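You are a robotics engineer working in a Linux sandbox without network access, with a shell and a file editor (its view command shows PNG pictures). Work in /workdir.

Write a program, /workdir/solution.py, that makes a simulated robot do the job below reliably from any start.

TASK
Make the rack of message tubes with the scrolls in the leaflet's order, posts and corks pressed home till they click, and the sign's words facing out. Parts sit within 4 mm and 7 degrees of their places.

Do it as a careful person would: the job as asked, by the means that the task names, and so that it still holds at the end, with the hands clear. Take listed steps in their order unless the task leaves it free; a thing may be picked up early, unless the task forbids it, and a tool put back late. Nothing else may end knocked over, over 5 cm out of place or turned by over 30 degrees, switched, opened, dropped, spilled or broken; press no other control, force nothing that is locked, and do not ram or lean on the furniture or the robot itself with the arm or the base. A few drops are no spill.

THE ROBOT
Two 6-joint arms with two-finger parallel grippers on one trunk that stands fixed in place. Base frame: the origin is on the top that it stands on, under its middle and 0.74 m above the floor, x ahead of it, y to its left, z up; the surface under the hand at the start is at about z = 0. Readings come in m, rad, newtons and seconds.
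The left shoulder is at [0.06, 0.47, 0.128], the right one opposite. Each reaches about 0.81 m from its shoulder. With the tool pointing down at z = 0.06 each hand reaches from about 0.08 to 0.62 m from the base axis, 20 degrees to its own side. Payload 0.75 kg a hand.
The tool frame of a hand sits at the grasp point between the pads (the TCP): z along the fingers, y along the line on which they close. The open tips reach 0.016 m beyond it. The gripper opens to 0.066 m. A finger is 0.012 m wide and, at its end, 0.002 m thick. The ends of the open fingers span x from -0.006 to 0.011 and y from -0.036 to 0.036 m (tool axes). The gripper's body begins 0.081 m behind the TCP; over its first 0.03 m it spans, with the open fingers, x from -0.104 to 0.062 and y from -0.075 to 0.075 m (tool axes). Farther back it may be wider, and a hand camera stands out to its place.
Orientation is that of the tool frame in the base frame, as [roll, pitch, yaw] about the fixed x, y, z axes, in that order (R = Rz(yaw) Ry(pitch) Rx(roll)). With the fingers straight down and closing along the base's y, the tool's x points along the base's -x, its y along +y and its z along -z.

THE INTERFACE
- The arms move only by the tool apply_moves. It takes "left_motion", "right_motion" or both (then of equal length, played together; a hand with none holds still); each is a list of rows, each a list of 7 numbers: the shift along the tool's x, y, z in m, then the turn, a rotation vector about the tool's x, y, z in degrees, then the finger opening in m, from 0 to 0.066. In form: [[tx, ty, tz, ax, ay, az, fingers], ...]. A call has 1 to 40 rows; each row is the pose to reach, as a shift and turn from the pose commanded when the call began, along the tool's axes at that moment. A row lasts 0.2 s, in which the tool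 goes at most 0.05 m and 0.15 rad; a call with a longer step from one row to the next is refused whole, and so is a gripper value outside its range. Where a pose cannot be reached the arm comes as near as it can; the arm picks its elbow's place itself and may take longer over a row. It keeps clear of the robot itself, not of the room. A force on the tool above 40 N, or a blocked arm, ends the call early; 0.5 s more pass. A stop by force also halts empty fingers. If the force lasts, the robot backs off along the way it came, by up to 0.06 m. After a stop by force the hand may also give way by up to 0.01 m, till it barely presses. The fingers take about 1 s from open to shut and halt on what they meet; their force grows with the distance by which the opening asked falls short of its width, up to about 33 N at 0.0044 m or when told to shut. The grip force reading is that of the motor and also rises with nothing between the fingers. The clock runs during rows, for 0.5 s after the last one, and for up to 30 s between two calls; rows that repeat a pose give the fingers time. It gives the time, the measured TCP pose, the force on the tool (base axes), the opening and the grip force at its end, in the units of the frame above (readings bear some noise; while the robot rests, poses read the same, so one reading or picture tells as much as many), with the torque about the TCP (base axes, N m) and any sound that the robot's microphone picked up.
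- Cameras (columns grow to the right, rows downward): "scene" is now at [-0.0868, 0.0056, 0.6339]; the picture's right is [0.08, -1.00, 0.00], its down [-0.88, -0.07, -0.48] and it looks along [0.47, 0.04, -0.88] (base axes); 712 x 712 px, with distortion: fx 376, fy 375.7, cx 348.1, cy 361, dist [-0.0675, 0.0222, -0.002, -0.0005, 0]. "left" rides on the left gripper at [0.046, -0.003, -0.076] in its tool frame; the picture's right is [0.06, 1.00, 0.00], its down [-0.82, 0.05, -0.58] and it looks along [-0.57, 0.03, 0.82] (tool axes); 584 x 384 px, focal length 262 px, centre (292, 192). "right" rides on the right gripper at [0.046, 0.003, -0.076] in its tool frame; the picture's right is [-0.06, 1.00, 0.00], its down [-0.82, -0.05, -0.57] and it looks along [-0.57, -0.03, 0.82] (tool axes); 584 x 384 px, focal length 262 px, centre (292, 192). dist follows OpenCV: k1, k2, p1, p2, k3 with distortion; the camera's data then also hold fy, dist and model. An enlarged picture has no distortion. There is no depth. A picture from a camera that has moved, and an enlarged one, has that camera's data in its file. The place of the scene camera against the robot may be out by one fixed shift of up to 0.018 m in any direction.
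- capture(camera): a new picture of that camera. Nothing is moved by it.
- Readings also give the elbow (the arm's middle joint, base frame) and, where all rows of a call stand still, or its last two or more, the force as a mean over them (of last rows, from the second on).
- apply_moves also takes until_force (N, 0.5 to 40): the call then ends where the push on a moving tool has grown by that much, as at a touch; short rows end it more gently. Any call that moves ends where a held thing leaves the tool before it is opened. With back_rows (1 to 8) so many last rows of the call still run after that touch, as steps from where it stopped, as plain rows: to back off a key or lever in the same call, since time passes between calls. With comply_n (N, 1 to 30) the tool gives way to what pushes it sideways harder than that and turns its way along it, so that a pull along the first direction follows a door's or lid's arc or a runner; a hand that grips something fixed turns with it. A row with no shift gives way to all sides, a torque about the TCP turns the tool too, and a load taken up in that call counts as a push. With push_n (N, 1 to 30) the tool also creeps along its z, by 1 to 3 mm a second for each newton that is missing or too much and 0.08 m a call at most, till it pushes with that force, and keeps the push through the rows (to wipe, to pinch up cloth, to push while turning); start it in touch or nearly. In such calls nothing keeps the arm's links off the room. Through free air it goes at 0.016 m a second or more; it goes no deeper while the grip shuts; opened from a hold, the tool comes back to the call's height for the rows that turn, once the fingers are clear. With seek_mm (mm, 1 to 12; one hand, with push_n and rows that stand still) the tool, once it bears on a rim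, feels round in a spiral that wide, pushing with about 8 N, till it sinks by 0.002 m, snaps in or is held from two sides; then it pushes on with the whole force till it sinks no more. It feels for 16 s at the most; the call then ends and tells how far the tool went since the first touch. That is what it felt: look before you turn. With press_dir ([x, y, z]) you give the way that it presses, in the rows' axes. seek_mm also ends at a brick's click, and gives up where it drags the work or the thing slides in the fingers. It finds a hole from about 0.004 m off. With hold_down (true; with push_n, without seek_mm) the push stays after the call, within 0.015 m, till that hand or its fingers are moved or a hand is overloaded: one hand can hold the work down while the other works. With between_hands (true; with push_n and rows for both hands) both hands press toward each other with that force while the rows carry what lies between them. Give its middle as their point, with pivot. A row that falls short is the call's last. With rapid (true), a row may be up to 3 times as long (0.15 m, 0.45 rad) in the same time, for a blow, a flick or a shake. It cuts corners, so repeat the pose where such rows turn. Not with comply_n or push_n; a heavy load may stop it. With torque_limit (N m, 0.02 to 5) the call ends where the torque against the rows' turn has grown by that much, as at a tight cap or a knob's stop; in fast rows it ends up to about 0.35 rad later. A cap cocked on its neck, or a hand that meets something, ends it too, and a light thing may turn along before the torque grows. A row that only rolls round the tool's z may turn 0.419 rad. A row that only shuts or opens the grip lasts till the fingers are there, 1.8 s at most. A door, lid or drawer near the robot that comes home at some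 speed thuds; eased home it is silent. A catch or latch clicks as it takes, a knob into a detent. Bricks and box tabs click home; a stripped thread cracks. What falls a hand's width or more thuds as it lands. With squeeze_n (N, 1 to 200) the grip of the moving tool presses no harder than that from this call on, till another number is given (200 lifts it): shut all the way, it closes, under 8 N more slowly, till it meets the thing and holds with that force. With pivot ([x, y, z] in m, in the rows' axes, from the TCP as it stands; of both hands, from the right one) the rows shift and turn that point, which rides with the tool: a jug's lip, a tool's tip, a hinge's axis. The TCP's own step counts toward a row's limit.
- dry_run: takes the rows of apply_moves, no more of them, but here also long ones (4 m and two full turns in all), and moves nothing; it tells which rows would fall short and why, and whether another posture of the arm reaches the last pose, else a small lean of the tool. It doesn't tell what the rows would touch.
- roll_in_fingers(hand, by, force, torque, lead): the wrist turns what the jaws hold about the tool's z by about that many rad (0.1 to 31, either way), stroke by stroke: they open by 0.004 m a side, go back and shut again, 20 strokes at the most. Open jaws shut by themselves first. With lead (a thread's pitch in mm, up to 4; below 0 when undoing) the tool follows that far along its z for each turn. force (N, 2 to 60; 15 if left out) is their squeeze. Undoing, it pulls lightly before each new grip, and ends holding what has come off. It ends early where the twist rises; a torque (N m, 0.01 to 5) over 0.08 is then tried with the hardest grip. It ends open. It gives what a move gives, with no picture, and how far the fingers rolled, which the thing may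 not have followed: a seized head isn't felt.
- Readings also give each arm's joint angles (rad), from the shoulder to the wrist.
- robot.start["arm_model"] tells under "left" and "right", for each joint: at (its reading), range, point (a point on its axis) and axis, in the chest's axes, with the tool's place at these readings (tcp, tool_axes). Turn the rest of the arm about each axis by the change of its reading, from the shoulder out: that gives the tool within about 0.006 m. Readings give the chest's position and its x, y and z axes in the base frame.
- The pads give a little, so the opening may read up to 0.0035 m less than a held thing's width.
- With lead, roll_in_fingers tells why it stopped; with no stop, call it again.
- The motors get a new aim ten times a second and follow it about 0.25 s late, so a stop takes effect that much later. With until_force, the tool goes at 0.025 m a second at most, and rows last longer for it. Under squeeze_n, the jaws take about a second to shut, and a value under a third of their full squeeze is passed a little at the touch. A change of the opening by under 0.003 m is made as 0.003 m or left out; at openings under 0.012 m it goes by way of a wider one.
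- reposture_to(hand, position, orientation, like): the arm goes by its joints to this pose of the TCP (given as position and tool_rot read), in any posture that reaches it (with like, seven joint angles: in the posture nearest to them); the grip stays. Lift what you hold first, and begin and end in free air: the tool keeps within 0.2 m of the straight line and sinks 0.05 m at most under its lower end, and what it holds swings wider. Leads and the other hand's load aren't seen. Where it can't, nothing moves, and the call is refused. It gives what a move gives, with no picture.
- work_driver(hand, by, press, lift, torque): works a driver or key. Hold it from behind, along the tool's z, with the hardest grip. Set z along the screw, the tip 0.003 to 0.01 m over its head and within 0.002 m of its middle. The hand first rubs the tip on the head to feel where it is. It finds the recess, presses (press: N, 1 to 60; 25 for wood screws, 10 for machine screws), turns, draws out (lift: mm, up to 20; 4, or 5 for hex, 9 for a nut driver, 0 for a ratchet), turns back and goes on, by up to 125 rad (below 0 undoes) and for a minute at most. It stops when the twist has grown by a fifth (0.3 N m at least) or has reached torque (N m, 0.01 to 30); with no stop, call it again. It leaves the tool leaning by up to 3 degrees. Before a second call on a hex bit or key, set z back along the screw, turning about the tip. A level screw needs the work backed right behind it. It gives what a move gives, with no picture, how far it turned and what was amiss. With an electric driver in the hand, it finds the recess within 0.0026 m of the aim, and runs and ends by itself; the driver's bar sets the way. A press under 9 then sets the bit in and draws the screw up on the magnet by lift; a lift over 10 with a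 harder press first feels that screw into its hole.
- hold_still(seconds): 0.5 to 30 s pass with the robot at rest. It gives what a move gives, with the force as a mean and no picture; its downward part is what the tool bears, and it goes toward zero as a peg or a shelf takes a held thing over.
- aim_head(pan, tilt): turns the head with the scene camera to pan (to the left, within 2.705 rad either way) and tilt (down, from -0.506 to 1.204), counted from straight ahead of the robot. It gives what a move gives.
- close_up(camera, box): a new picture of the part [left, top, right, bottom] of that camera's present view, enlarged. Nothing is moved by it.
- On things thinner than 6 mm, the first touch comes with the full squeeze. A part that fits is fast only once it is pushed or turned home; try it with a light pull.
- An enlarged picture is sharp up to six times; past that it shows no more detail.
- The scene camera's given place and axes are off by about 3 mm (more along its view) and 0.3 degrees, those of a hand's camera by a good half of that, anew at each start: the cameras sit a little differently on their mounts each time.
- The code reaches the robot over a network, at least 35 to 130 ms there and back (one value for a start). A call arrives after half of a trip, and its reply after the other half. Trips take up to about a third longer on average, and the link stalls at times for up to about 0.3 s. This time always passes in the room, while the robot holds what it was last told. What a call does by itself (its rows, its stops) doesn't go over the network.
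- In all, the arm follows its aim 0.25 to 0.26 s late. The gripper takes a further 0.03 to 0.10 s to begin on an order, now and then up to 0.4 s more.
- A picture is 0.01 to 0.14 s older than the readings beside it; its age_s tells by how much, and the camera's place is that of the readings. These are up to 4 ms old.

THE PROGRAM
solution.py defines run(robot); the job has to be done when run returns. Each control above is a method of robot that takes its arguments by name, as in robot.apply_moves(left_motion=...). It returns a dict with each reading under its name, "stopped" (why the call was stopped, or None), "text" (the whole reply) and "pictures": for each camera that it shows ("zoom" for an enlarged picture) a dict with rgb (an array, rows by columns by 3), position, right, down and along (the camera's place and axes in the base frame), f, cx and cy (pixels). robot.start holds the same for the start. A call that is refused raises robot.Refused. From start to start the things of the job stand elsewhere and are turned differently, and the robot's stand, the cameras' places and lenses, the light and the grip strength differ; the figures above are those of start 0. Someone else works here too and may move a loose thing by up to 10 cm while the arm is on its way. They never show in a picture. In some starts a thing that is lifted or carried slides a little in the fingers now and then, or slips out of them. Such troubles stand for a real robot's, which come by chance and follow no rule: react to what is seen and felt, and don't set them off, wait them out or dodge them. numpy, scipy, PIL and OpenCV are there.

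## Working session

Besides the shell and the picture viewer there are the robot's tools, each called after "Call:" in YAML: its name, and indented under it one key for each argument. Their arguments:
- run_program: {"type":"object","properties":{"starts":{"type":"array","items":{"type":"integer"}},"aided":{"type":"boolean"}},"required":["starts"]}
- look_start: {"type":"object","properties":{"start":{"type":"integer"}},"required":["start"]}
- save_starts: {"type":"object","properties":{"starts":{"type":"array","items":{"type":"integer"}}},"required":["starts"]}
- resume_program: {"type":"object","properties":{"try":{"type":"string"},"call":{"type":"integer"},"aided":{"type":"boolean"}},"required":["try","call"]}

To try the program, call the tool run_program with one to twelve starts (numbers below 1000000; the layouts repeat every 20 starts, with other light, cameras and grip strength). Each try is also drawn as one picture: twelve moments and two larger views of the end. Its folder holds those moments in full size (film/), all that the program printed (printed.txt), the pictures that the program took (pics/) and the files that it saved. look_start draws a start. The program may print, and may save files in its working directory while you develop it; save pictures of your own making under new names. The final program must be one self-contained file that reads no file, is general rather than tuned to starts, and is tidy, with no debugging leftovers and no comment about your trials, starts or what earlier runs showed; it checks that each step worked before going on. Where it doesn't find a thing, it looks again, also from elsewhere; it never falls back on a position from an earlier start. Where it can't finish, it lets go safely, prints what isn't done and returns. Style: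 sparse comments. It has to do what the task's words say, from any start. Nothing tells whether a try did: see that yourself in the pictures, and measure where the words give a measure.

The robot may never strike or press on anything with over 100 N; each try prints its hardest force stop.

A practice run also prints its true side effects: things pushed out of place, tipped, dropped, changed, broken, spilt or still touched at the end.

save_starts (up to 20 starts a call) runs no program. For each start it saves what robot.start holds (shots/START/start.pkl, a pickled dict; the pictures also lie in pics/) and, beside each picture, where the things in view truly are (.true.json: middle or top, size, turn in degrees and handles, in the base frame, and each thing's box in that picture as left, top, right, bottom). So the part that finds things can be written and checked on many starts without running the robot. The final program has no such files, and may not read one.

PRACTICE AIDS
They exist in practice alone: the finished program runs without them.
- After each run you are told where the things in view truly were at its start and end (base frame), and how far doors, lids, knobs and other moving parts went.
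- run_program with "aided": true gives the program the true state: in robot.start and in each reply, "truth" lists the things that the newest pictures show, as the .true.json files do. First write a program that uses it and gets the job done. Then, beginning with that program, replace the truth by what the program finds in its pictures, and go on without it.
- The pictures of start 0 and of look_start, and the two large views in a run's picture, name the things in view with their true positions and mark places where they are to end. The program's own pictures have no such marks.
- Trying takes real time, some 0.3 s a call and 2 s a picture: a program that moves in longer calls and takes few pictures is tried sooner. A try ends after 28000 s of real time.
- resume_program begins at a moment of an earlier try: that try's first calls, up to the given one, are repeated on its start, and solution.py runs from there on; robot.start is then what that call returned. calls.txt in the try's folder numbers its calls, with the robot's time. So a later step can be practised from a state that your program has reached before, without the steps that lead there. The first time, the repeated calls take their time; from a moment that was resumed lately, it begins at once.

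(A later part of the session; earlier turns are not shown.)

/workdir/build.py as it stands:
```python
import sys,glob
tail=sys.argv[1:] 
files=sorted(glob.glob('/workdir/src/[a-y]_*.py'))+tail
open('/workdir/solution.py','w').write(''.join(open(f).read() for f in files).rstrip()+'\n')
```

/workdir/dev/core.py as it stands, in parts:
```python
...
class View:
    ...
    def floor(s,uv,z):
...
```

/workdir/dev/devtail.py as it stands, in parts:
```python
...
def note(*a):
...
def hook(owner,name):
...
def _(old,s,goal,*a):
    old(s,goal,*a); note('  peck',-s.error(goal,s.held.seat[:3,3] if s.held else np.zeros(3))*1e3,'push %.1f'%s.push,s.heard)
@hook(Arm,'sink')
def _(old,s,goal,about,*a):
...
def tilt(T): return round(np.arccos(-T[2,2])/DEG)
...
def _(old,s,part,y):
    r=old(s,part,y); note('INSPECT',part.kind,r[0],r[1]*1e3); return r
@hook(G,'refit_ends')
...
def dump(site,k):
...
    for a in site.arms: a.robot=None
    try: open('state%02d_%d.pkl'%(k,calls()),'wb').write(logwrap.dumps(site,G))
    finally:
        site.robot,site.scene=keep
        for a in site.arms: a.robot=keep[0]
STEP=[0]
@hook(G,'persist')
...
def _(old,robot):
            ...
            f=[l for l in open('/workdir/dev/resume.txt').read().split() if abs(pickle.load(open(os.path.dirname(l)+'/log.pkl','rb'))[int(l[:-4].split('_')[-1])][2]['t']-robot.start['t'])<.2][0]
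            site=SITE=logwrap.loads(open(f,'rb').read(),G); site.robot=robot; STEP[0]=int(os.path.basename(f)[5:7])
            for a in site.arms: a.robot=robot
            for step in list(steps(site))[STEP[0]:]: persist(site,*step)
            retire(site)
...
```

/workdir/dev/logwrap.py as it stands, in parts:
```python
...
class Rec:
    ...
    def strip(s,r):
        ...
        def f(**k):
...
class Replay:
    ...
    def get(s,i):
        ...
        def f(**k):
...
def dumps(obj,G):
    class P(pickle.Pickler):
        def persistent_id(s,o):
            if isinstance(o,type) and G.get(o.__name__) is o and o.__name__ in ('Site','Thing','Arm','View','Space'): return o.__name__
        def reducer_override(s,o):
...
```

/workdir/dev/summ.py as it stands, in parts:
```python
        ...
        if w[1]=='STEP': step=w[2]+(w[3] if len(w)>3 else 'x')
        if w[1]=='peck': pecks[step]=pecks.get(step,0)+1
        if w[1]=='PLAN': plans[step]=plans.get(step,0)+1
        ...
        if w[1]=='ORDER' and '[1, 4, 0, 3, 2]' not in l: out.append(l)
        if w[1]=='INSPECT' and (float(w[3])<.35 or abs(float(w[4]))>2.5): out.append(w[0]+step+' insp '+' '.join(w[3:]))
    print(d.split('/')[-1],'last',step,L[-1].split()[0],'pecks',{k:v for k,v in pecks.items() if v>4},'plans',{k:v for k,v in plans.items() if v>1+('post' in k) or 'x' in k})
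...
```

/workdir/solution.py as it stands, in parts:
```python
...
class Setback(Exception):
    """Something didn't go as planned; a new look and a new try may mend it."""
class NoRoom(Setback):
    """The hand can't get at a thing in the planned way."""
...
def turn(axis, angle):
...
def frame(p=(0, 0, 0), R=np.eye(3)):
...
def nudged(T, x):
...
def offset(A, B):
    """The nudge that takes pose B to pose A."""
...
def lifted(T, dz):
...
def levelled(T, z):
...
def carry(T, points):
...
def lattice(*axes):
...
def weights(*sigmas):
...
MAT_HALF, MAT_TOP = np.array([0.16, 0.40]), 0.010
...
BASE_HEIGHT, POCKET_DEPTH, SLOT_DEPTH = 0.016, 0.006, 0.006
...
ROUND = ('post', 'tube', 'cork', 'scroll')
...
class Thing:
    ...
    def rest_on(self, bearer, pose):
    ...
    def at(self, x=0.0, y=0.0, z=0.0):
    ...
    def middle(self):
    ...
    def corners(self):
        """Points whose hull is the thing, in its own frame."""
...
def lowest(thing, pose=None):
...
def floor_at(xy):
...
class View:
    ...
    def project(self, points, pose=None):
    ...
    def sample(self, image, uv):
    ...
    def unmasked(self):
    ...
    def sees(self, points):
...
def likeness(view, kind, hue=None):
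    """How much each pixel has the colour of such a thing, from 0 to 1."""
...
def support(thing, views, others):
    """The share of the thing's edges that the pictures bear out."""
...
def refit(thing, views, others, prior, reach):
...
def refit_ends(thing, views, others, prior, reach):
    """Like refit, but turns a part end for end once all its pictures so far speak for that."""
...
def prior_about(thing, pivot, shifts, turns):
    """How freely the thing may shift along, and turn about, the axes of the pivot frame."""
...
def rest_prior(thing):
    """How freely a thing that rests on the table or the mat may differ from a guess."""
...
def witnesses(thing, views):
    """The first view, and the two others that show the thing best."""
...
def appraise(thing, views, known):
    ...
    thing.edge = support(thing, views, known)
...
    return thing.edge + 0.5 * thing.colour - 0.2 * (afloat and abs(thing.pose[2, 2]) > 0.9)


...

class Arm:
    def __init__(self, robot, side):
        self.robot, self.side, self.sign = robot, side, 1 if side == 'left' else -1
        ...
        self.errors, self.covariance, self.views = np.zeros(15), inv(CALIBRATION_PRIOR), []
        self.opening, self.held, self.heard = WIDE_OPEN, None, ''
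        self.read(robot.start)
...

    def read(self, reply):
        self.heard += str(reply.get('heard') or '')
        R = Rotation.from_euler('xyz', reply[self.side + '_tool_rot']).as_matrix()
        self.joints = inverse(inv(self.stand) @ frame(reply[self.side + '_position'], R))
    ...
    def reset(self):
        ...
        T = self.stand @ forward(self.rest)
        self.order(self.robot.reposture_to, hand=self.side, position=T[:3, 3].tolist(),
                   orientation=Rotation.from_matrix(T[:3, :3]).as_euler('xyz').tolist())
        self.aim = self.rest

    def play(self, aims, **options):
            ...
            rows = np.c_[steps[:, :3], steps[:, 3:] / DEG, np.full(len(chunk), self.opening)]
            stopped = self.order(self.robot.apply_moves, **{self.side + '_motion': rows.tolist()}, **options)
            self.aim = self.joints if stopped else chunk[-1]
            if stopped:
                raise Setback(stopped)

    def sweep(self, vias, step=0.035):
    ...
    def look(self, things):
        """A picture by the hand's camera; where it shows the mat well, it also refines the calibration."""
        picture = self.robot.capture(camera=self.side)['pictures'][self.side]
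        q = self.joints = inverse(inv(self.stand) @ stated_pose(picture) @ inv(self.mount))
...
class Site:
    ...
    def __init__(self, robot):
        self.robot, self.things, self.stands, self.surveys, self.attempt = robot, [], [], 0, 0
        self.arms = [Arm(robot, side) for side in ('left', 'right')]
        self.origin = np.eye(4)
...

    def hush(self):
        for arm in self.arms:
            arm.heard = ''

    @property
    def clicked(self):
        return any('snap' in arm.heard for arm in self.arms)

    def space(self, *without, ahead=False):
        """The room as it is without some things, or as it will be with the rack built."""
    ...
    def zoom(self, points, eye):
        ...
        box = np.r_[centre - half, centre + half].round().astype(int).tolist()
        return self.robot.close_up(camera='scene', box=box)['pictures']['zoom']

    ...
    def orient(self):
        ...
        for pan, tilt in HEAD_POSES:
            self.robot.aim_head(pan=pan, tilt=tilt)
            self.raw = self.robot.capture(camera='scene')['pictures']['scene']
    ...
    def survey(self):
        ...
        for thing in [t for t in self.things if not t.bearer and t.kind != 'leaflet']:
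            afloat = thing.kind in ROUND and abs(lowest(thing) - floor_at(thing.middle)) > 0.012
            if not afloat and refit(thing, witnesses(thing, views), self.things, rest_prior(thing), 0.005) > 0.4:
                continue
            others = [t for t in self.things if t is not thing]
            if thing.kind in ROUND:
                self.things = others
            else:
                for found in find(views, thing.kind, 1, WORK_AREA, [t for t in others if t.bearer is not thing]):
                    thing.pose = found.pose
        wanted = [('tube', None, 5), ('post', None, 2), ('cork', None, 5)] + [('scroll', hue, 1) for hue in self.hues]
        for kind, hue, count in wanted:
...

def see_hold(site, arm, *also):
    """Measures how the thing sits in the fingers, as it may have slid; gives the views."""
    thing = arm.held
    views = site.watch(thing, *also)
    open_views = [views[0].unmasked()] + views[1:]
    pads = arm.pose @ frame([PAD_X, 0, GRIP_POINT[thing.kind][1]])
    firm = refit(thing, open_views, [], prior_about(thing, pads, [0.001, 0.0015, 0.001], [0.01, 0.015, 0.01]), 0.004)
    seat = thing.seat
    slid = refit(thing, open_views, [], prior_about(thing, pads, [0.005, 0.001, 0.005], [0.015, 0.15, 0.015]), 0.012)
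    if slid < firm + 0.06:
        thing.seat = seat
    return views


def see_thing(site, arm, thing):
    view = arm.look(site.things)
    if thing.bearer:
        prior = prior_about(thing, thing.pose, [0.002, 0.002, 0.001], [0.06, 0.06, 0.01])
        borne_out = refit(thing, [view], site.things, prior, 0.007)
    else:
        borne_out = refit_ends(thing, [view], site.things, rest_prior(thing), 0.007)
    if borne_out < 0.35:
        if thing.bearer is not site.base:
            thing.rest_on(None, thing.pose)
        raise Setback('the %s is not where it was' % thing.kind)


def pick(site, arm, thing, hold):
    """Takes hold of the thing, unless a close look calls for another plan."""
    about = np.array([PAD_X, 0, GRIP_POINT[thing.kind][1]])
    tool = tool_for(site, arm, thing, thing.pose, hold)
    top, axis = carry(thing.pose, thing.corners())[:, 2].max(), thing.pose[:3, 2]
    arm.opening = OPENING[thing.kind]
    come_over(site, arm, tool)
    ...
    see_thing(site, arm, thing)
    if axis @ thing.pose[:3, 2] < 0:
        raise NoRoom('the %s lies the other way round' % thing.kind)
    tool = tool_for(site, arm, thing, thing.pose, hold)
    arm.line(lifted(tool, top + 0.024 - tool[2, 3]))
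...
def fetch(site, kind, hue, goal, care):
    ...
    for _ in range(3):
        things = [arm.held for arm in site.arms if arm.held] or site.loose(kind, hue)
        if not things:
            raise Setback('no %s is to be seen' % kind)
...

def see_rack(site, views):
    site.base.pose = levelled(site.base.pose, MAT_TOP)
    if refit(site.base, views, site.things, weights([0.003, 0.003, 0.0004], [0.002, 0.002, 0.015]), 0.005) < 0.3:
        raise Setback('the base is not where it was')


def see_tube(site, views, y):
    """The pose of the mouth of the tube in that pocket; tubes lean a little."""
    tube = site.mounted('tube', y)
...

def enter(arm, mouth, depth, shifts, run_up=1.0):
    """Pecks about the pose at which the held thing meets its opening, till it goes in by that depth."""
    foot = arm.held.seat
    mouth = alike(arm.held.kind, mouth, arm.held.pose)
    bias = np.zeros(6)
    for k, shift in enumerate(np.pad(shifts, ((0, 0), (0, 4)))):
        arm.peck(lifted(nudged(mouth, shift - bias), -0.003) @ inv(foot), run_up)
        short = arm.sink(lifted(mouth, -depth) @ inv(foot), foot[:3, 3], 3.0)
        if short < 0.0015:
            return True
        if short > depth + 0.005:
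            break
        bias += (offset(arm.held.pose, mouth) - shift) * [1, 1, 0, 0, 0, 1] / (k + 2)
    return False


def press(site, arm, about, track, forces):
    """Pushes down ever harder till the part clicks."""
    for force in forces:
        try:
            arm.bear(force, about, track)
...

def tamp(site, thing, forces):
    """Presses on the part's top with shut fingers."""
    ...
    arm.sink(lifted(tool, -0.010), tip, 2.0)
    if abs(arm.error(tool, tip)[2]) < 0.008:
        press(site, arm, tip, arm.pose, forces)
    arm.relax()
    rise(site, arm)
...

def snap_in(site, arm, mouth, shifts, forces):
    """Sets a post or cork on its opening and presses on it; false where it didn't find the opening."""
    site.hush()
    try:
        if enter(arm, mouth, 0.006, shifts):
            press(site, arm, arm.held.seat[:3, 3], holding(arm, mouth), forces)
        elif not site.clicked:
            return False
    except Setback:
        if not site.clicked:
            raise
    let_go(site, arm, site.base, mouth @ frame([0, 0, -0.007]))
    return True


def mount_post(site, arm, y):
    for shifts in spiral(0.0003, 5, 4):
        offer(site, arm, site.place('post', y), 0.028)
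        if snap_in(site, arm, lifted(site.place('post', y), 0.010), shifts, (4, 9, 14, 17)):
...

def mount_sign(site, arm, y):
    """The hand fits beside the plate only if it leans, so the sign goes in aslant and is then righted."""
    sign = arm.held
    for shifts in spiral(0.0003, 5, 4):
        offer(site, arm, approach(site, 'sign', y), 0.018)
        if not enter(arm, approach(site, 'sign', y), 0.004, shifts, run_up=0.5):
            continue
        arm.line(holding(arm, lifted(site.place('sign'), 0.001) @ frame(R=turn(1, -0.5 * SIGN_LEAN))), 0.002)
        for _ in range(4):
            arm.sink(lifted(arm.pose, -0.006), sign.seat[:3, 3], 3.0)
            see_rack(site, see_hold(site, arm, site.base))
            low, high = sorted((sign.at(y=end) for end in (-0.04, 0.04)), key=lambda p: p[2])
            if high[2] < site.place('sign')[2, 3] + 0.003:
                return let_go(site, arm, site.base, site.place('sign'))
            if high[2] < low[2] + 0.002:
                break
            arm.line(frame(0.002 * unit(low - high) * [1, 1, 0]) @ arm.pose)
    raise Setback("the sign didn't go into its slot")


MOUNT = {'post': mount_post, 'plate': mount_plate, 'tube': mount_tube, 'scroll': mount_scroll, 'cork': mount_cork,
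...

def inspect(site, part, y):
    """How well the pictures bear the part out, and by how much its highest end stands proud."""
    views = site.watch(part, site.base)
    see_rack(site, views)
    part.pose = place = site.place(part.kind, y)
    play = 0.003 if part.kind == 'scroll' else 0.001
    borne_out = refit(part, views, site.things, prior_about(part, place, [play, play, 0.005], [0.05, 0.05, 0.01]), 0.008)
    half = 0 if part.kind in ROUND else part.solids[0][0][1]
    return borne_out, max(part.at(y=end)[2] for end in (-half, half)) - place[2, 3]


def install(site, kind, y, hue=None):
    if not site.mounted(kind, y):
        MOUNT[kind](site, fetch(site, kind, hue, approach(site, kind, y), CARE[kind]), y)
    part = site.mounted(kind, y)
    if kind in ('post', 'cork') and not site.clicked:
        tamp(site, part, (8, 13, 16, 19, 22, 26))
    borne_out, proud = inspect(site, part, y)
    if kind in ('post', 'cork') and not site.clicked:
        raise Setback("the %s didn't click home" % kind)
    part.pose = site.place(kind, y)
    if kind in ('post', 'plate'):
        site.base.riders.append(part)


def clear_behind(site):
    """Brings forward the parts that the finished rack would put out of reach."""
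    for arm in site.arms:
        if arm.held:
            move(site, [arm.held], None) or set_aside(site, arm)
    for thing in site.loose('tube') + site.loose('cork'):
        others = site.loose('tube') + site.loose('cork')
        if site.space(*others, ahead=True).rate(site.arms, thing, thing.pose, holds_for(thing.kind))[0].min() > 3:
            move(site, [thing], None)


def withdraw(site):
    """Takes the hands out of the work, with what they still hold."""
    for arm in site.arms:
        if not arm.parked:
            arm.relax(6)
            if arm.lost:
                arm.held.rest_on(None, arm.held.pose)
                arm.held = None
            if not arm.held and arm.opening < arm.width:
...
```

View /workdir/v/a.png

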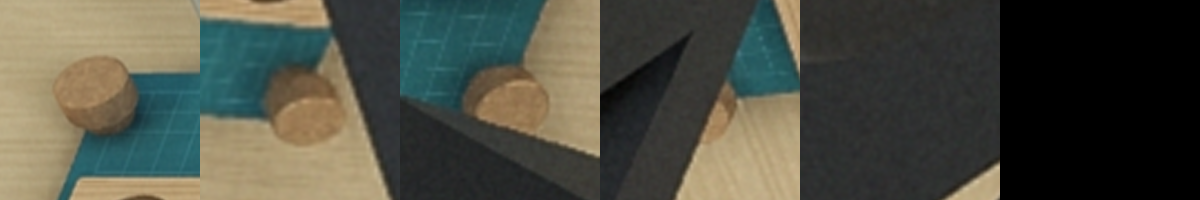

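```bash
cd /workdir && cat > dev/ed.py <<'E'
import os; os.chdir('/workdir')
def sub(p,a,b):
    p=p if '/' in p else [os.path.join('src',f) for f in os.listdir('src') if f.startswith(p+'_')][0]
    s=open(p).read(); assert s.count(a)==1,(p,a,s.count(a))
    open(p,'w').write(s.replace(a,b))
def swap(p,name,new):
    """replace a whole top-level def or method"""
    import re
    p=p if '/' in p else [os.path.join('src',f) for f in os.listdir('src') if f.startswith(p+'_')][0]
    s=open(p).read(); m=list(re.finditer(r'^( *)def %s\('%name,s,re.M)); assert len(m)==1,(name,len(m)); m=m[0]
    e=re.compile(r'\n\n+(?= {0,%d}[^ \n])|\n*\Z'%len(m.group(1))).search(s,m.start())
    open(p,'w').write(s[:m.start()]+new.strip('\n')+s[e.start():] if new else s[:m.start()]+s[e.end():])
E
python3 - <<'E'
exec(open('/workdir/dev/ed.py').read())
# one link to the robot
sub('e','class Arm:\n','''class Link:
    """The robot's controls; keeps what the microphone picks up."""

    def __init__(self, robot):
        self.robot, self.start, self.heard = robot, robot.start, ''

    def __call__(self, control, **arguments):
        try:
            reply = getattr(self.robot, control)(**arguments)
        except self.robot.Refused as why:
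            raise Setback(str(why))
        self.heard += str(reply.get('heard') or '')
        return reply

    @property
    def clicked(self):
        return 'snap' in self.heard


class Arm:
''')
sub('e',"self.opening, self.held, self.heard = WIDE_OPEN, None, ''","self.opening, self.held = WIDE_OPEN, None")
sub('e',"""        self.heard += str(reply.get('heard') or '')
        R = Rot""","        R = Rot")
swap('e','order','')
sub('e',"""        self.order(self.robot.reposture_to, hand=self.side, position=T[:3, 3].tolist(),
                   orientation=Rotation.from_matrix(T[:3, :3]).as_euler('xyz').tolist())
""","""        self.read(self.robot('reposture_to', hand=self.side, position=T[:3, 3].tolist(),
                             orientation=Rotation.from_matrix(T[:3, :3]).as_euler('xyz').tolist()))
""")
sub('e',"""            stopped = self.order(self.robot.apply_moves, **{self.side + '_motion': rows.tolist()}, **options)
            self.aim = self.joints if stopped else chunk[-1]
            if stopped:
                raise Setback(stopped)
""","""            reply = self.robot('apply_moves', **{self.side + '_motion': rows.tolist()}, **options)
            self.read(reply)
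            self.aim = self.joints if reply['stopped'] else chunk[-1]
            if reply['stopped']:
                raise Setback(reply['stopped'])
""")
sub('e',"self.robot.capture(camera=self.side)","self.robot('capture', camera=self.side)")
sub('g',"self.robot.close_up(camera","self.robot('close_up', camera")
sub('g',"self.robot.aim_head(pan","self.robot('aim_head', pan")
sub('g',"self.robot.capture(camera","self.robot('capture', camera")
sub('g','''    def hush(self):
        for arm in self.arms:
            arm.heard = ''

    @property
    def clicked(self):
        return any('snap' in arm.heard for arm in self.arms)

''','''    def forget(self, thing):
        """Leaves it to the next survey to find the thing."""
        thing.rest_on(None, thing.pose)
        if thing.kind in ROUND:
            self.things.remove(thing)

''')
sub('g','''            afloat = thing.kind in ROUND and abs(lowest(thing) - floor_at(thing.middle)) > 0.012
            if not afloat and refit(thing, witnesses(thing, views), self.things, rest_prior(thing), 0.005) > 0.4:
                continue
            others = [t for t in self.things if t is not thing]
            if thing.kind in ROUND:
                self.things = others
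            else:
                for found in find(views, thing.kind, 1, WORK_AREA, [t for t in others if t.bearer is not thing]):
                    thing.pose = found.pose
''','''            if any(refit(thing, witnesses(thing, views), self.things, rest_prior(thing), reach) > 0.45
                   for reach in ((0.005,) if thing.kind in ROUND else (0.005, 0.02))):
                continue
            self.forget(thing)
            if thing.kind not in ROUND and not thing.riders:
                others = [t for t in self.things if thing not in (t, t.bearer)]
                for found in find(views, thing.kind, 1, WORK_AREA, others):
                    thing.pose = found.pose
''')
sub('g',"self.robot, self.things, self.stands, self.surveys, self.attempt = robot, [], [], 0, 0\n        self.arms = [Arm(robot, side)","self.robot, self.things, self.stands, self.surveys, self.attempt = Link(robot), [], [], 0, 0\n        self.arms = [Arm(self.robot, side)")
sub('d','''    afloat = thing.kind in ROUND and abs(lowest(thing) - floor_at(thing.middle)) > 0.006
    return thing.edge + 0.5 * thing.colour - 0.2 * (afloat and abs(thing.pose[2, 2]) > 0.9)
''','''    steep = abs(thing.pose[2, 2])
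    unlikely = 0.2 * (steep > 0.9 and abs(lowest(thing) - floor_at(thing.middle)) > 0.006) + 0.06 * (0.1 < steep < 0.9)
    unlikely += 0.04 * (thing.kind == 'cork' and not thing.standing)
    return thing.edge + 0.5 * thing.colour - unlikely * (thing.kind in ROUND)
''')
swap('h','see_hold','''
def see_hold(site, arm, *also):
    """Measures how the thing sits in the fingers, as it may have slid; gives the views."""
    thing = arm.held
    views = site.watch(thing, *also)
    open_views = [views[0].unmasked()] + views[1:]
    pads = arm.pose @ frame([PAD_X, 0, GRIP_POINT[thing.kind][1]])
    best = refit(thing, open_views, [], prior_about(thing, pads, [0.001, 0.0015, 0.001], [0.01, 0.015, 0.01]), 0.004)
    firm = pose = thing.pose
    for pitch in (0, -0.4, 0.4, -0.8, 0.8):
        thing.pose = pads @ frame(R=turn(1, pitch)) @ inv(pads) @ firm
        slid = refit(thing, open_views, [], prior_about(thing, pads, [0.005, 0.001, 0.005], [0.015, 0.15, 0.015]), 0.012)
        if slid > best + (0.1 if pitch else 0.06):
            best, pose = slid, thing.pose
        if best > 0.5:
            break
    thing.pose = pose
    return views
''')
swap('h','see_thing','''
def see_thing(site, arm, thing):
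    """A close look at a thing that is to be gripped; it may turn out to rest in another way."""
    views = site.watch(thing) if thing.kind in ROUND and not thing.bearer else [arm.look(site.things)]
    if thing.bearer:
        prior = prior_about(thing, thing.pose, [0.002, 0.002, 0.001], [0.06, 0.06, 0.01])
        borne_out = refit(thing, views, site.things, prior, 0.007)
    else:
        borne_out = refit_ends(thing, views[:1], site.things, rest_prior(thing), 0.007)
    if len(views) > 1 and borne_out < (0.45 if thing.kind == 'tube' else 0.6):
        others = [t for t in site.things if t is not thing]
        for rival in find(views, thing.kind, 1, thing.middle[:2] + [[-0.025], [0.025]], others, thing.hue):
            if rival.edge > max(0.45, support(thing, views, others) + 0.08):
                thing.pose, borne_out = rival.pose, rival.edge
    if borne_out < 0.35:
        if thing.bearer is not site.base:
            site.forget(thing)
        raise Setback('the %s is not where it was' % thing.kind)
''')
sub('h',"""    top, axis = carry(thing.pose, thing.corners())[:, 2].max(), thing.pose[:3, 2]
""","""    top, expected = carry(thing.pose, thing.corners())[:, 2].max(), thing.pose
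""")
sub('h',"""    if axis @ thing.pose[:3, 2] < 0:
        raise NoRoom('the %s lies the other way round' % thing.kind)
""","""    if expected[:3, 2] @ thing.pose[:3, 2] < 0.9 or norm(expected[:3, 3] - thing.at()) > 0.015:
        raise NoRoom('the %s lies otherwise than it seemed' % thing.kind)
""")
sub('h',"""        things = [arm.held for arm in site.arms if arm.held] or site.loose(kind, hue)
""","""        things = ([arm.held for arm in site.arms if arm.held]
                  or [t for t in site.loose(kind, hue) if norm(t.middle[:2] - goal[:2, 3]) < 0.025] or site.loose(kind, hue))
""")
swap('i','see_rack','''
def see_rack(site, views):
    base = site.base
    base.pose = levelled(base.pose, MAT_TOP)
    if (refit(base, views, site.things, weights([0.003, 0.003, 0.0004], [0.002, 0.002, 0.015]), 0.005) < 0.45
            and refit(base, views, site.things, weights([0.01, 0.01, 0.0004], [0.002, 0.002, 0.06]), 0.016) < 0.3):
        raise Setback('the base is not where it was')
''')
swap('i','enter','''
def enter(arm, mouth, depth, shifts, run_up=1.0):
    """Pecks about the pose at which the held thing meets its opening, till it goes in by that depth."""
    foot = arm.held.seat
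    mouth = alike(arm.held.kind, mouth, arm.held.pose)
    bias = np.zeros(6)
    # Pecks that stop short of the opening show where the joints come to rest.
    for gain in (0.7, 0.4) if run_up else ():
        arm.peck(lifted(nudged(mouth, -bias), 0.004) @ inv(foot), run_up)
        bias += gain * offset(arm.held.pose, mouth) * [1, 1, 0, 0, 0, 1]
    for k, shift in enumerate(np.pad(shifts, ((0, 0), (0, 4)))):
        arm.peck(lifted(nudged(mouth, shift - bias), -0.003) @ inv(foot), run_up)
        short = arm.sink(lifted(mouth, -depth) @ inv(foot), foot[:3, 3], 3.0)
        if short < 0.0015:
            return True
        if short > depth + 0.005:
            break
        bias += 0.25 * (offset(arm.held.pose, mouth) - shift) * [1, 1, 0, 0, 0, 1]
    return False
''')
swap('i','press','''
def press(arm, about, track, forces, floor=0.0):
    """Pushes down ever harder, till the part clicks or the point that pushes has slipped under the floor."""
    for force in forces:
        if arm.robot.clicked or (arm.pose @ np.r_[about, 1])[2] < floor:
            break
        try:
            arm.bear(force, about, track)
        except Setback:
            if arm.lost:
                raise
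''')
sub('i',"def tamp(site, thing, forces):","def tamp(site, thing, y):")
sub('i',"""    if abs(arm.error(tool, tip)[2]) < 0.008:
        press(site, arm, tip, arm.pose, forces)
""","""    if abs(arm.error(tool, tip)[2]) < 0.008:
        press(arm, tip, arm.pose, (8, 13, 16, 19, 22, 26), site.place(thing.kind, y)[2, 3] + thing.length - 0.005)
""")
swap('i','snap_in','''
def snap_in(site, arm, mouth, shifts, forces):
    """Sets a post or cork on its opening and presses on it; false where it didn't find the opening."""
    site.robot.heard = ''
    try:
        if enter(arm, mouth, 0.006, shifts):
            press(arm, arm.held.seat[:3, 3], holding(arm, mouth), forces)
        elif not site.robot.clicked:
            return False
    except Setback:
        if not site.robot.clicked:
            raise
    let_go(site, arm, site.base, mouth @ frame([0, 0, -0.007]))
    return True
''')
sub('i',"spiral(0.0003, 5, 4):\n        offer(site, arm, site.place('post'","spiral(0.0004, 7, 2):\n        offer(site, arm, site.place('post'")
swap('i','mount_sign','''
def mount_sign(site, arm, y):
    """The hand fits beside the plate only if it leans, so the sign goes in aslant and is then righted."""
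    for shifts in spiral(0.0003, 5, 4):
        offer(site, arm, approach(site, 'sign', y), 0.018)
        if enter(arm, approach(site, 'sign', y), 0.004, shifts, run_up=0.5):
            return seat_sign(site, arm)
    raise Setback("the sign didn't go into its slot")


def seat_sign(site, arm):
    """One end may have caught on the slot's rim; sliding the sign lengthwise lets it drop."""
    sign, place = arm.held, site.place('sign')
    for slide in (0, 0.0025, -0.0025, 0.004, -0.004):
        arm.line(holding(arm, place @ frame([0, slide, 0.001], turn(1, -0.5 * SIGN_LEAN))), 0.002)
        arm.sink(lifted(arm.pose, -0.006), sign.seat[:3, 3], 3.0)
        if sign.at()[2] < place[2, 3] + 0.0014:
            break
    let_go(site, arm, site.base, place)
''')
swap('i','inspect','''
def inspect(site, part, y):
    """Whether the part is to be seen at its place, and by how much it stands proud there."""
    views = site.watch(part, site.base)
    see_rack(site, views)
    part.pose = place = site.place(part.kind, y)

    def colour(*axes):
        return views[-1].sample(likeness(views[-1], part.kind), views[-1].project(carry(place, lattice(*axes))))

    if part.kind == 'sign':
        face = colour([-0.0025], [-0.036, 0.036], np.arange(-0.01, 0.045, 0.0005)).reshape(2, -1).sum(1) * 0.0005
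        proud = max(0, face.mean() - (part.length - SLOT_DEPTH + 0.001))
        part.pose = lifted(place, proud)
        return face.min() > 0.012, proud
    play = 0.003 if part.kind == 'scroll' else 0.001
    there = refit(part, views, site.things, prior_about(part, place, [play, play, 0.005], [0.05, 0.05, 0.01]), 0.008) > 0.42
    if part.kind == 'cork' and views[-1].sees(part.at(z=part.length)):
        there = colour(*[[-0.005, 0, 0.005]] * 2, [part.length + 0.002]).mean() > 0.3
    return there, part.at()[2] - place[2, 3]
''')
swap('i','install','''
def install(site, kind, y, hue=None):
    """Mounts a part, and works on it till it is seen to be seated or heard to click."""
    for round_ in range(4):
        if not site.mounted(kind, y):
            MOUNT[kind](site, fetch(site, kind, hue, approach(site, kind, y), CARE[kind]), y)
        part, snaps = site.mounted(kind, y), kind in ('post', 'cork')
        if snaps and site.robot.clicked:
            break
        there, proud = inspect(site, part, y)
        if not there:
            site.forget(part)
            raise Setback('the %s has left its place' % kind)
        if proud > (0.007 if snaps else 0.004):
            part.rest_on(None, part.pose)
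            _, found, arm, hold, _ = plan(site, [part], site.place(kind, y))
            if kind == 'tube' and found:
                pick(site, arm, part, hold)
                seat_tube(site, arm, y)
        elif not snaps:
            break
        elif round_ < 3:
            tamp(site, part, y)
        elif proud < 0.001:
            print('no click was heard, but the %s looks seated' % kind)
            break
    else:
        raise Setback("the %s isn't seated" % kind)
    part.pose = site.place(kind, y)
    if kind in ('post', 'plate'):
        site.base.riders.append(part)
''')
sub('i',"""                arm.held.rest_on(None, arm.held.pose)
                arm.held = None""","""                site.forget(arm.held)
                arm.held = None""")
p='dev/devtail.py'
s=open(p).read().replace("s.heard","s.robot.heard").replace("s.held.seat[:3,3] if s.held else np.zeros(3))*1e3,'push %.1f'%s.push,s.robot.heard","s.held.seat[:3,3] if s.held else np.zeros(3))*1e3,'push %.1f'%s.push")
s=s.replace("""    keep=site.robot,getattr(site,'scene',None); site.robot=site.scene=None
    for a in site.arms: a.robot=None
""","""    L=site.robot; keep=L.robot,L.start,getattr(site,'scene',None); L.robot=L.start=site.scene=None
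""").replace("""        site.robot,site.scene=keep
        for a in site.arms: a.robot=keep[0]
""","""        L.robot,L.start,site.scene=keep
""").replace("site.robot=robot; STEP","site.robot.robot=robot; STEP").replace("            for a in site.arms: a.robot=robot\n","")
s=s.replace("note('INSPECT',part.kind,r[0],r[1]*1e3)","note('INSPECT',part.kind,int(r[0]),r[1]*1e3)")
s=s.replace("""@hook(Arm,'sink')""","""@hook(G,'enter')
def _(old,arm,*a,**k):
    note('ENTER',arm.held.kind,arm.side,'tilt',tilt(arm.pose)); r=old(arm,*a,**k); note('ENTERED',int(r)); return r
@hook(G,'let_go')
def _(old,site,arm,b,pose):
    note('LETGO',arm.held.kind,(arm.held.at()-pose[:3,3])*1e3); old(site,arm,b,pose)
@hook(Arm,'sink')""")
open(p,'w').write(s)
s=open('dev/logwrap.py').read().replace("'Space')","'Space','Link')"); open('dev/logwrap.py','w').write(s)
s=open('dev/summ.py').read().replace("if w[1]=='peck': pecks","if w[1]=='ENTERED' and w[2]=='0': pecks").replace("if v>4}","}").replace("'pecks'","'misses'").replace("abs(float(w[4]))>2.5","abs(float(w[4]))>(3.5 if w[2] in('cork','post') else 2)")
open('dev/summ.py','w').write(s)
E
python3 build.py dev/devtail.py; python3 -c "import ast;ast.parse(open('solution.py').read())"; grep -n "site.clicked\|hush" src/*.py
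```

```text
(no output)
```

Call:
run_program:
  starts: [12,13,14,15]
  aided: true

```text
start 12: the program ran to its end; ended at 1082 s after 761 calls; force stops 0; side effects: none; picture: runs/021_start12/film.png
truly, at the start (base frame, m): rack top plate middle [0.27, 0.015, 0.021], turned -90.0 degrees; message tube middle [0.438, 0.274, 0.056], turned 101.0 degrees; pink message scroll middle [0.437, -0.292, 0.046], turned -90.0 degrees; message tube middle [0.523, 0.33, 0.053], turned 145.0 degrees; yellow message scroll middle [0.437, -0.151, 0.046], turned -90.0 degrees; message tube middle [0.339, 0.376, 0.053], turned -168.0 degrees; green message scroll middle [0.437, -0.339, 0.046], turned -90.0 degrees; message tube middle [0.495, 0.228, 0.053], turned -147.0 degrees; blue message scroll middle [0.437, -0.198, 0.046], turned -90.0 degrees; message tube middle [0.459, 0.123, 0.053], turned -70.0 degrees; purple message scroll middle [0.437, -0.245, 0.046], turned -90.0 degrees; rack sign middle [0.27, -0.225, 0.025], turned -90.0 degrees; rack post middle [0.29, 0.402, 0.019], turned 24.0 degrees; rack post middle [0.289, 0.361, 0.019], turned 34.0 degrees; cork stopper middle [0.486, 0.399, 0.021], turned 122.0 degrees; cork stopper middle [0.4, 0.43, 0.011], turned -146.0 degrees
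truly, at the end (base frame, m): rack top plate middle [0.392, 0.016, 0.069], turned -89.0 degrees; message tube middle [0.391, -0.063, 0.063], turned 71.0 degrees; pink message scroll middle [0.391, 0.095, 0.057], turned -39.0 degrees; message tube middle [0.39, 0.057, 0.063], turned 95.0 degrees; yellow message scroll middle [0.391, 0.055, 0.057], turned -60.0 degrees; message tube middle [0.391, -0.024, 0.063], turned 153.0 degrees; green message scroll middle [0.392, 0.015, 0.057], turned -38.0 degrees; message tube middle [0.391, 0.017, 0.063], turned -176.0 degrees; blue message scroll middle [0.39, -0.027, 0.057], turned -100.0 degrees; message tube middle [0.389, 0.097, 0.063], turned -90.0 degrees; purple message scroll middle [0.391, -0.065, 0.057], turned -69.0 degrees; rack sign middle [0.357, 0.017, 0.035], turned -89.0 degrees; rack post middle [0.39, 0.126, 0.051], turned -65.0 degrees; rack post middle [0.392, -0.094, 0.051], turned 130.0 degrees; cork stopper middle [0.389, 0.097, 0.107], turned 52.0 degrees; cork stopper middle [0.392, -0.063, 0.107], turned -144.0 degrees
setback: the fingers missed the cork
setback: the cork is not where it was
setback: the cork can't be gripped as it is needed

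start 13: the program ran to its end; ended at 622 s after 406 calls; force stops 0; side effects: none; picture: runs/021_start13/film.png
truly, at the start (base frame, m): rack top plate middle [0.27, -0.035, 0.021], turned -90.0 degrees; message tube middle [0.512, 0.26, 0.053], turned -117.0 degrees; pink message scroll middle [0.437, -0.342, 0.046], turned -90.0 degrees; message tube middle [0.387, 0.346, 0.053], turned 104.0 degrees; yellow message scroll middle [0.437, -0.201, 0.046], turned -90.0 degrees; message tube middle [0.334, 0.316, 0.053], turned 161.0 degrees; green message scroll middle [0.437, -0.389, 0.046], turned -90.0 degrees; message tube middle [0.498, 0.09, 0.053], turned 21.0 degrees; blue message scroll middle [0.437, -0.248, 0.046], turned -90.0 degrees; message tube middle [0.395, 0.147, 0.053], turned -18.0 degrees; purple message scroll middle [0.437, -0.295, 0.046], turned -90.0 degrees; rack sign middle [0.27, -0.275, 0.025], turned -90.0 degrees; rack post middle [0.31, 0.176, 0.019], turned 72.0 degrees; rack post middle [0.168, -0.063, 0.009], turned 44.0 degrees; cork stopper middle [0.479, 0.36, 0.021], turned 80.0 degrees; cork stopper middle [0.508, 0.211, 0.021], turned 152.0 degrees
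truly, at the end (base frame, m): rack top plate middle [0.27, -0.035, 0.021], turned -90.0 degrees; message tube middle [0.512, 0.26, 0.053], turned -117.0 degrees; pink message scroll middle [0.437, -0.342, 0.046], turned -90.0 degrees; message tube middle [0.387, 0.346, 0.053], turned 104.0 degrees; yellow message scroll middle [0.437, -0.201, 0.046], turned -90.0 degrees; message tube middle [0.334, 0.316, 0.053], turned 161.0 degrees; green message scroll middle [0.437, -0.389, 0.046], turned -90.0 degrees; message tube middle [0.498, 0.09, 0.053], turned 21.0 degrees; blue message scroll middle [0.437, -0.248, 0.046], turned -90.0 degrees; message tube middle [0.395, 0.149, 0.053], turned -19.0 degrees; purple message scroll middle [0.437, -0.295, 0.046], turned -90.0 degrees; rack sign middle [0.27, -0.275, 0.025], turned -90.0 degrees; rack post middle [0.367, 0.116, 0.019], turned -170.0 degrees; rack post middle [0.398, 0.084, 0.051], turned 129.0 degrees; cork stopper middle [0.479, 0.36, 0.021], turned 80.0 degrees; cork stopper middle [0.508, 0.211, 0.021], turned 152.0 degrees
setback: the post has left its place
setback: the post didn't go over its stud
setback: the fingers met something above the post
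setback: the post has left its place
setback: the fingers met something above the post
not done: too many setbacks

start 14: the program ran to its end; ended at 1195 s after 828 calls; force stops 0; side effects: none; picture: runs/021_start14/film.png
truly, at the start (base frame, m): rack top plate middle [0.27, -0.035, 0.021], turned -90.0 degrees; message tube middle [0.363, 0.263, 0.053], turned 83.0 degrees; pink message scroll middle [0.437, -0.342, 0.046], turned -90.0 degrees; message tube middle [0.336, 0.201, 0.053], turned -121.0 degrees; yellow message scroll middle [0.437, -0.201, 0.046], turned -90.0 degrees; message tube middle [0.497, 0.24, 0.053], turned 37.0 degrees; green message scroll middle [0.437, -0.389, 0.046], turned -90.0 degrees; message tube middle [0.505, 0.147, 0.053], turned 39.0 degrees; blue message scroll middle [0.437, -0.248, 0.046], turned -90.0 degrees; message tube middle [0.501, -0.078, 0.053], turned 175.0 degrees; purple message scroll middle [0.437, -0.295, 0.046], turned -90.0 degrees; rack sign middle [0.27, -0.275, 0.025], turned -90.0 degrees; rack post middle [0.24, 0.133, 0.019], turned 116.0 degrees; rack post middle [0.178, 0.061, 0.009], turned 167.0 degrees; cork stopper middle [0.503, 0.358, 0.021], turned -151.0 degrees; cork stopper middle [0.39, 0.348, 0.021], turned -84.0 degrees
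truly, at the end (base frame, m): rack top plate middle [0.389, -0.036, 0.069], turned -90.0 degrees; message tube middle [0.389, -0.076, 0.063], turned 53.0 degrees; pink message scroll middle [0.39, 0.046, 0.057], turned -47.0 degrees; message tube middle [0.388, -0.035, 0.063], turned -139.0 degrees; yellow message scroll middle [0.389, 0.006, 0.057], turned -38.0 degrees; message tube middle [0.389, 0.004, 0.063], turned -3.0 degrees; green message scroll middle [0.388, -0.033, 0.057], turned -62.0 degrees; message tube middle [0.389, 0.043, 0.063], turned 0.0 degrees; blue message scroll middle [0.389, -0.075, 0.057], turned -65.0 degrees; message tube middle [0.388, -0.115, 0.063], turned -175.0 degrees; purple message scroll middle [0.39, -0.113, 0.057], turned -48.0 degrees; rack sign middle [0.27, -0.275, 0.025], turned -90.0 degrees; rack post middle [0.388, 0.075, 0.051], turned -96.0 degrees; rack post middle [0.388, -0.145, 0.051], turned -73.0 degrees; cork stopper middle [0.389, 0.043, 0.108], turned 104.0 degrees; cork stopper middle [0.232, 0.146, 0.021], turned -108.0 degrees
setback: the cork has left its place
setback: the cork didn't go into its tube
setback: the cork didn't go into its tube
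setback: the cork didn't go into its tube
setback: the cork didn't go into its tube
not done: too many setbacks

start 15: the program ran to its end; ended at 709 s after 463 calls; force stops 0; side effects: none; picture: runs/021_start15/film.png
truly, at the start (base frame, m): rack top plate middle [0.27, -0.035, 0.021], turned -90.0 degrees; message tube middle [0.491, 0.279, 0.053], turned 70.0 degrees; pink message scroll middle [0.437, -0.342, 0.046], turned -90.0 degrees; message tube middle [0.333, 0.416, 0.012], turned 0.0 degrees; yellow message scroll middle [0.437, -0.201, 0.046], turned -90.0 degrees; message tube middle [0.505, 0.419, 0.012], turned 178.0 degrees; green message scroll middle [0.437, -0.389, 0.046], turned -90.0 degrees; message tube middle [0.506, 0.08, 0.053], turned 3.0 degrees; blue message scroll middle [0.437, -0.248, 0.046], turned -90.0 degrees; message tube middle [0.346, 0.153, 0.053], turned 57.0 degrees; purple message scroll middle [0.437, -0.295, 0.046], turned -90.0 degrees; rack sign middle [0.27, -0.275, 0.025], turned -90.0 degrees; rack post middle [0.185, 0.257, 0.013], turned -137.0 degrees; rack post middle [0.206, 0.191, 0.019], turned 131.0 degrees; cork stopper middle [0.318, 0.27, 0.021], turned 149.0 degrees; cork stopper middle [0.51, 0.202, 0.021], turned 34.0 degrees
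truly, at the end (base frame, m): rack top plate middle [0.27, -0.035, 0.021], turned -90.0 degrees; message tube middle [0.491, 0.279, 0.053], turned 70.0 degrees; pink message scroll middle [0.437, -0.342, 0.046], turned -90.0 degrees; message tube middle [0.333, 0.416, 0.012], turned 0.0 degrees; yellow message scroll middle [0.437, -0.201, 0.046], turned -90.0 degrees; message tube middle [0.505, 0.419, 0.012], turned 178.0 degrees; green message scroll middle [0.437, -0.389, 0.046], turned -90.0 degrees; message tube middle [0.506, 0.08, 0.053], turned 3.0 degrees; blue message scroll middle [0.437, -0.248, 0.046], turned -90.0 degrees; message tube middle [0.346, 0.153, 0.053], turned 57.0 degrees; purple message scroll middle [0.437, -0.295, 0.046], turned -90.0 degrees; rack sign middle [0.27, -0.275, 0.025], turned -90.0 degrees; rack post middle [0.382, 0.075, 0.051], turned -120.0 degrees; rack post middle [0.385, 0.151, 0.019], turned 76.0 degrees; cork stopper middle [0.318, 0.27, 0.021], turned 149.0 degrees; cork stopper middle [0.51, 0.202, 0.021], turned 34.0 degrees
setback: the post has left its place
setback: the post has left its place
setback: the post has left its place
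setback: the post has left its place
setback: the post has left its place
not done: too many setbacks
```

```bash
cd /workdir; python3 dev/summ.py 021 3; cat > dev/st.py <<'E'
import sys,re
run,a,b=sys.argv[1],int(sys.argv[2]),int(sys.argv[3]); skip=sys.argv[4] if len(sys.argv)>4 else 'XXX'
for l in open('/workdir/runs/%s_start%s/notes.txt'%tuple(run.split('/'))):
    m=re.match(r'\[(\d+)\]',l)
    if m and a<=int(m.group(1))<=b and not re.search(skip,l): print(re.sub(r' +',' ',l.rstrip())[:150].replace('[ ','['))
E
python3 dev/st.py 021/15 78 135 'sink|grip|ENDS'
```

```text
021_start12 last 20sign [758] misses {'2post': 1} plans {'1post': 3, '3x': 6, '18cork': 2, '19cork': 4}
      [45]1post:no room for the left hand with the post
      [137]3x:PLAN none tube
      [145]3x:the fingers missed the cork
021_start13 last 1post [403] misses {'1post': 10} plans {'1post': 8}
      [114]1post insp 0 0.702
      [114]1post:the post has left its place
      [242]1post:the post didn't go over its stud
021_start14 last 15cork [826] misses {'1post': 1, '15cork': 20} plans {'2post': 5, '15cork': 8}
      [117]2post:the post lies otherwise than it seemed
      [123]2post:the post lies otherwise than it seemed
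      [460]15cork insp 0 1.37
021_start15 last 1post [459] misses {'1post': 8} plans {'1post': 13}
      [45]1post:the post lies otherwise than it seemed
      [50]1post:the post lies otherwise than it seemed
      [55]1post:the post lies otherwise than it seemed
[84] fit post r4 [0. 0.7 -0.2 0.5 9.8 -0. ] 0.651 unlocated
[84] fit post r12 [-0. 0.2 -1.3 -0.6 2.2 0. ] 0.645 unlocated
[86] LETGO post [0. 0. 1.5]
[89] PLAN post cost 0.318 left from [-120.6 340.3 35. ] up 1.0 pitch 12 goal cpu 0.1
[93] fit post r7 [-0.6 0.6 0.2 0.8 -1. 0. ] 0.863
[102] fit post r4 [1. -0.3 -0.7 -4.8 -2.1 -0. ] 0.638
[102] fit post r12 [0.5 -0.5 -0.9 2.9 4.9 0. ] 0.653
[102] fit base r5 [-1.4 0.1 0.3 0.3 -1.4 -0.8] 0.798
[102] ENTER post left tilt 12
[103] peck [0.3 0. -0.9 3.1 1.4 1.5] push -1.9
[104] peck [0.7 0.5 -1.2 -0.5 1. 2.6] push -0.9
[105] peck [0.2 -0.2 3.6 -2.1 -0.3 1.6] push 2.4
[107] peck [2.5 0.6 2.8 -0.1 -5.2 3.2] push 1.1
[108] ENTERED 0
[112] fit post r4 [0.3 0. 0.4 14.8 5.7 0. ] 0.51
[112] fit post r12 [1. -1.2 -0.2 62.7 47.8 0.6] 0.673
[112] fit base r5 [0.4 -0.7 0.6 1. -0.8 -1. ] 0.782
[112] ENTER post left tilt 11
[113] peck [-0.8 -0.2 -2.9 2.1 4.3 -1.1] push -2.8
[114] peck [-0.9 0.1 -2.6 2.2 4.4 -1.9] push -2.2
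[115] peck [0.6 -0.5 1.3 -3. 0.1 -5.5] push 0.3
[117] peck [0.6 -0.4 1.1 -3.4 -5.5 -4.1] push 1.6
[118] ENTERED 0
[122] fit post r4 [0.3 0.3 0.3 5.6 6.8 -0. ] 0.701
[122] fit post r12 [0.1 -0.1 -0.1 3.2 4. -0. ] 0.702
[122] fit base r5 [0.4 -0.4 0.5 0.4 -1.1 -1.5] 0.719
[122] ENTER post left tilt 17
[123] peck [0.9 -0. -0.3 -1.9 4.7 1.8] push -1.7
[124] peck [0.1 0.6 -0.8 -1.9 -1.8 1.7] push 0.9
[125] peck [1.5 -0.4 2.5 -6.2 -7.4 1.7] push 2.7
[127] peck [0.5 -0.1 2.3 -2. -1.6 2. ] push 1.7
[128] ENTERED 0
[132] fit post r4 [0.2 0.1 -0.4 4.4 4.7 0. ] 0.69
[132] fit post r12 [0.3 -0.2 -0.4 4.8 6.3 0. ] 0.694
[132] fit base r5 [0.6 -0.2 -0. -0.6 -1.3 -1.7] 0.735
[132] ENTER post left tilt 17
[133] peck [0.6 -0.3 -0.9 1.4 -1.7 -2.5] push -1.5
[134] peck [1.1 -0.1 -0.9 -1. -1.8 2. ] push -1.3
[135] peck [1.2 -1.1 3. -8.4 -4.7 1.7] push 2.5
```

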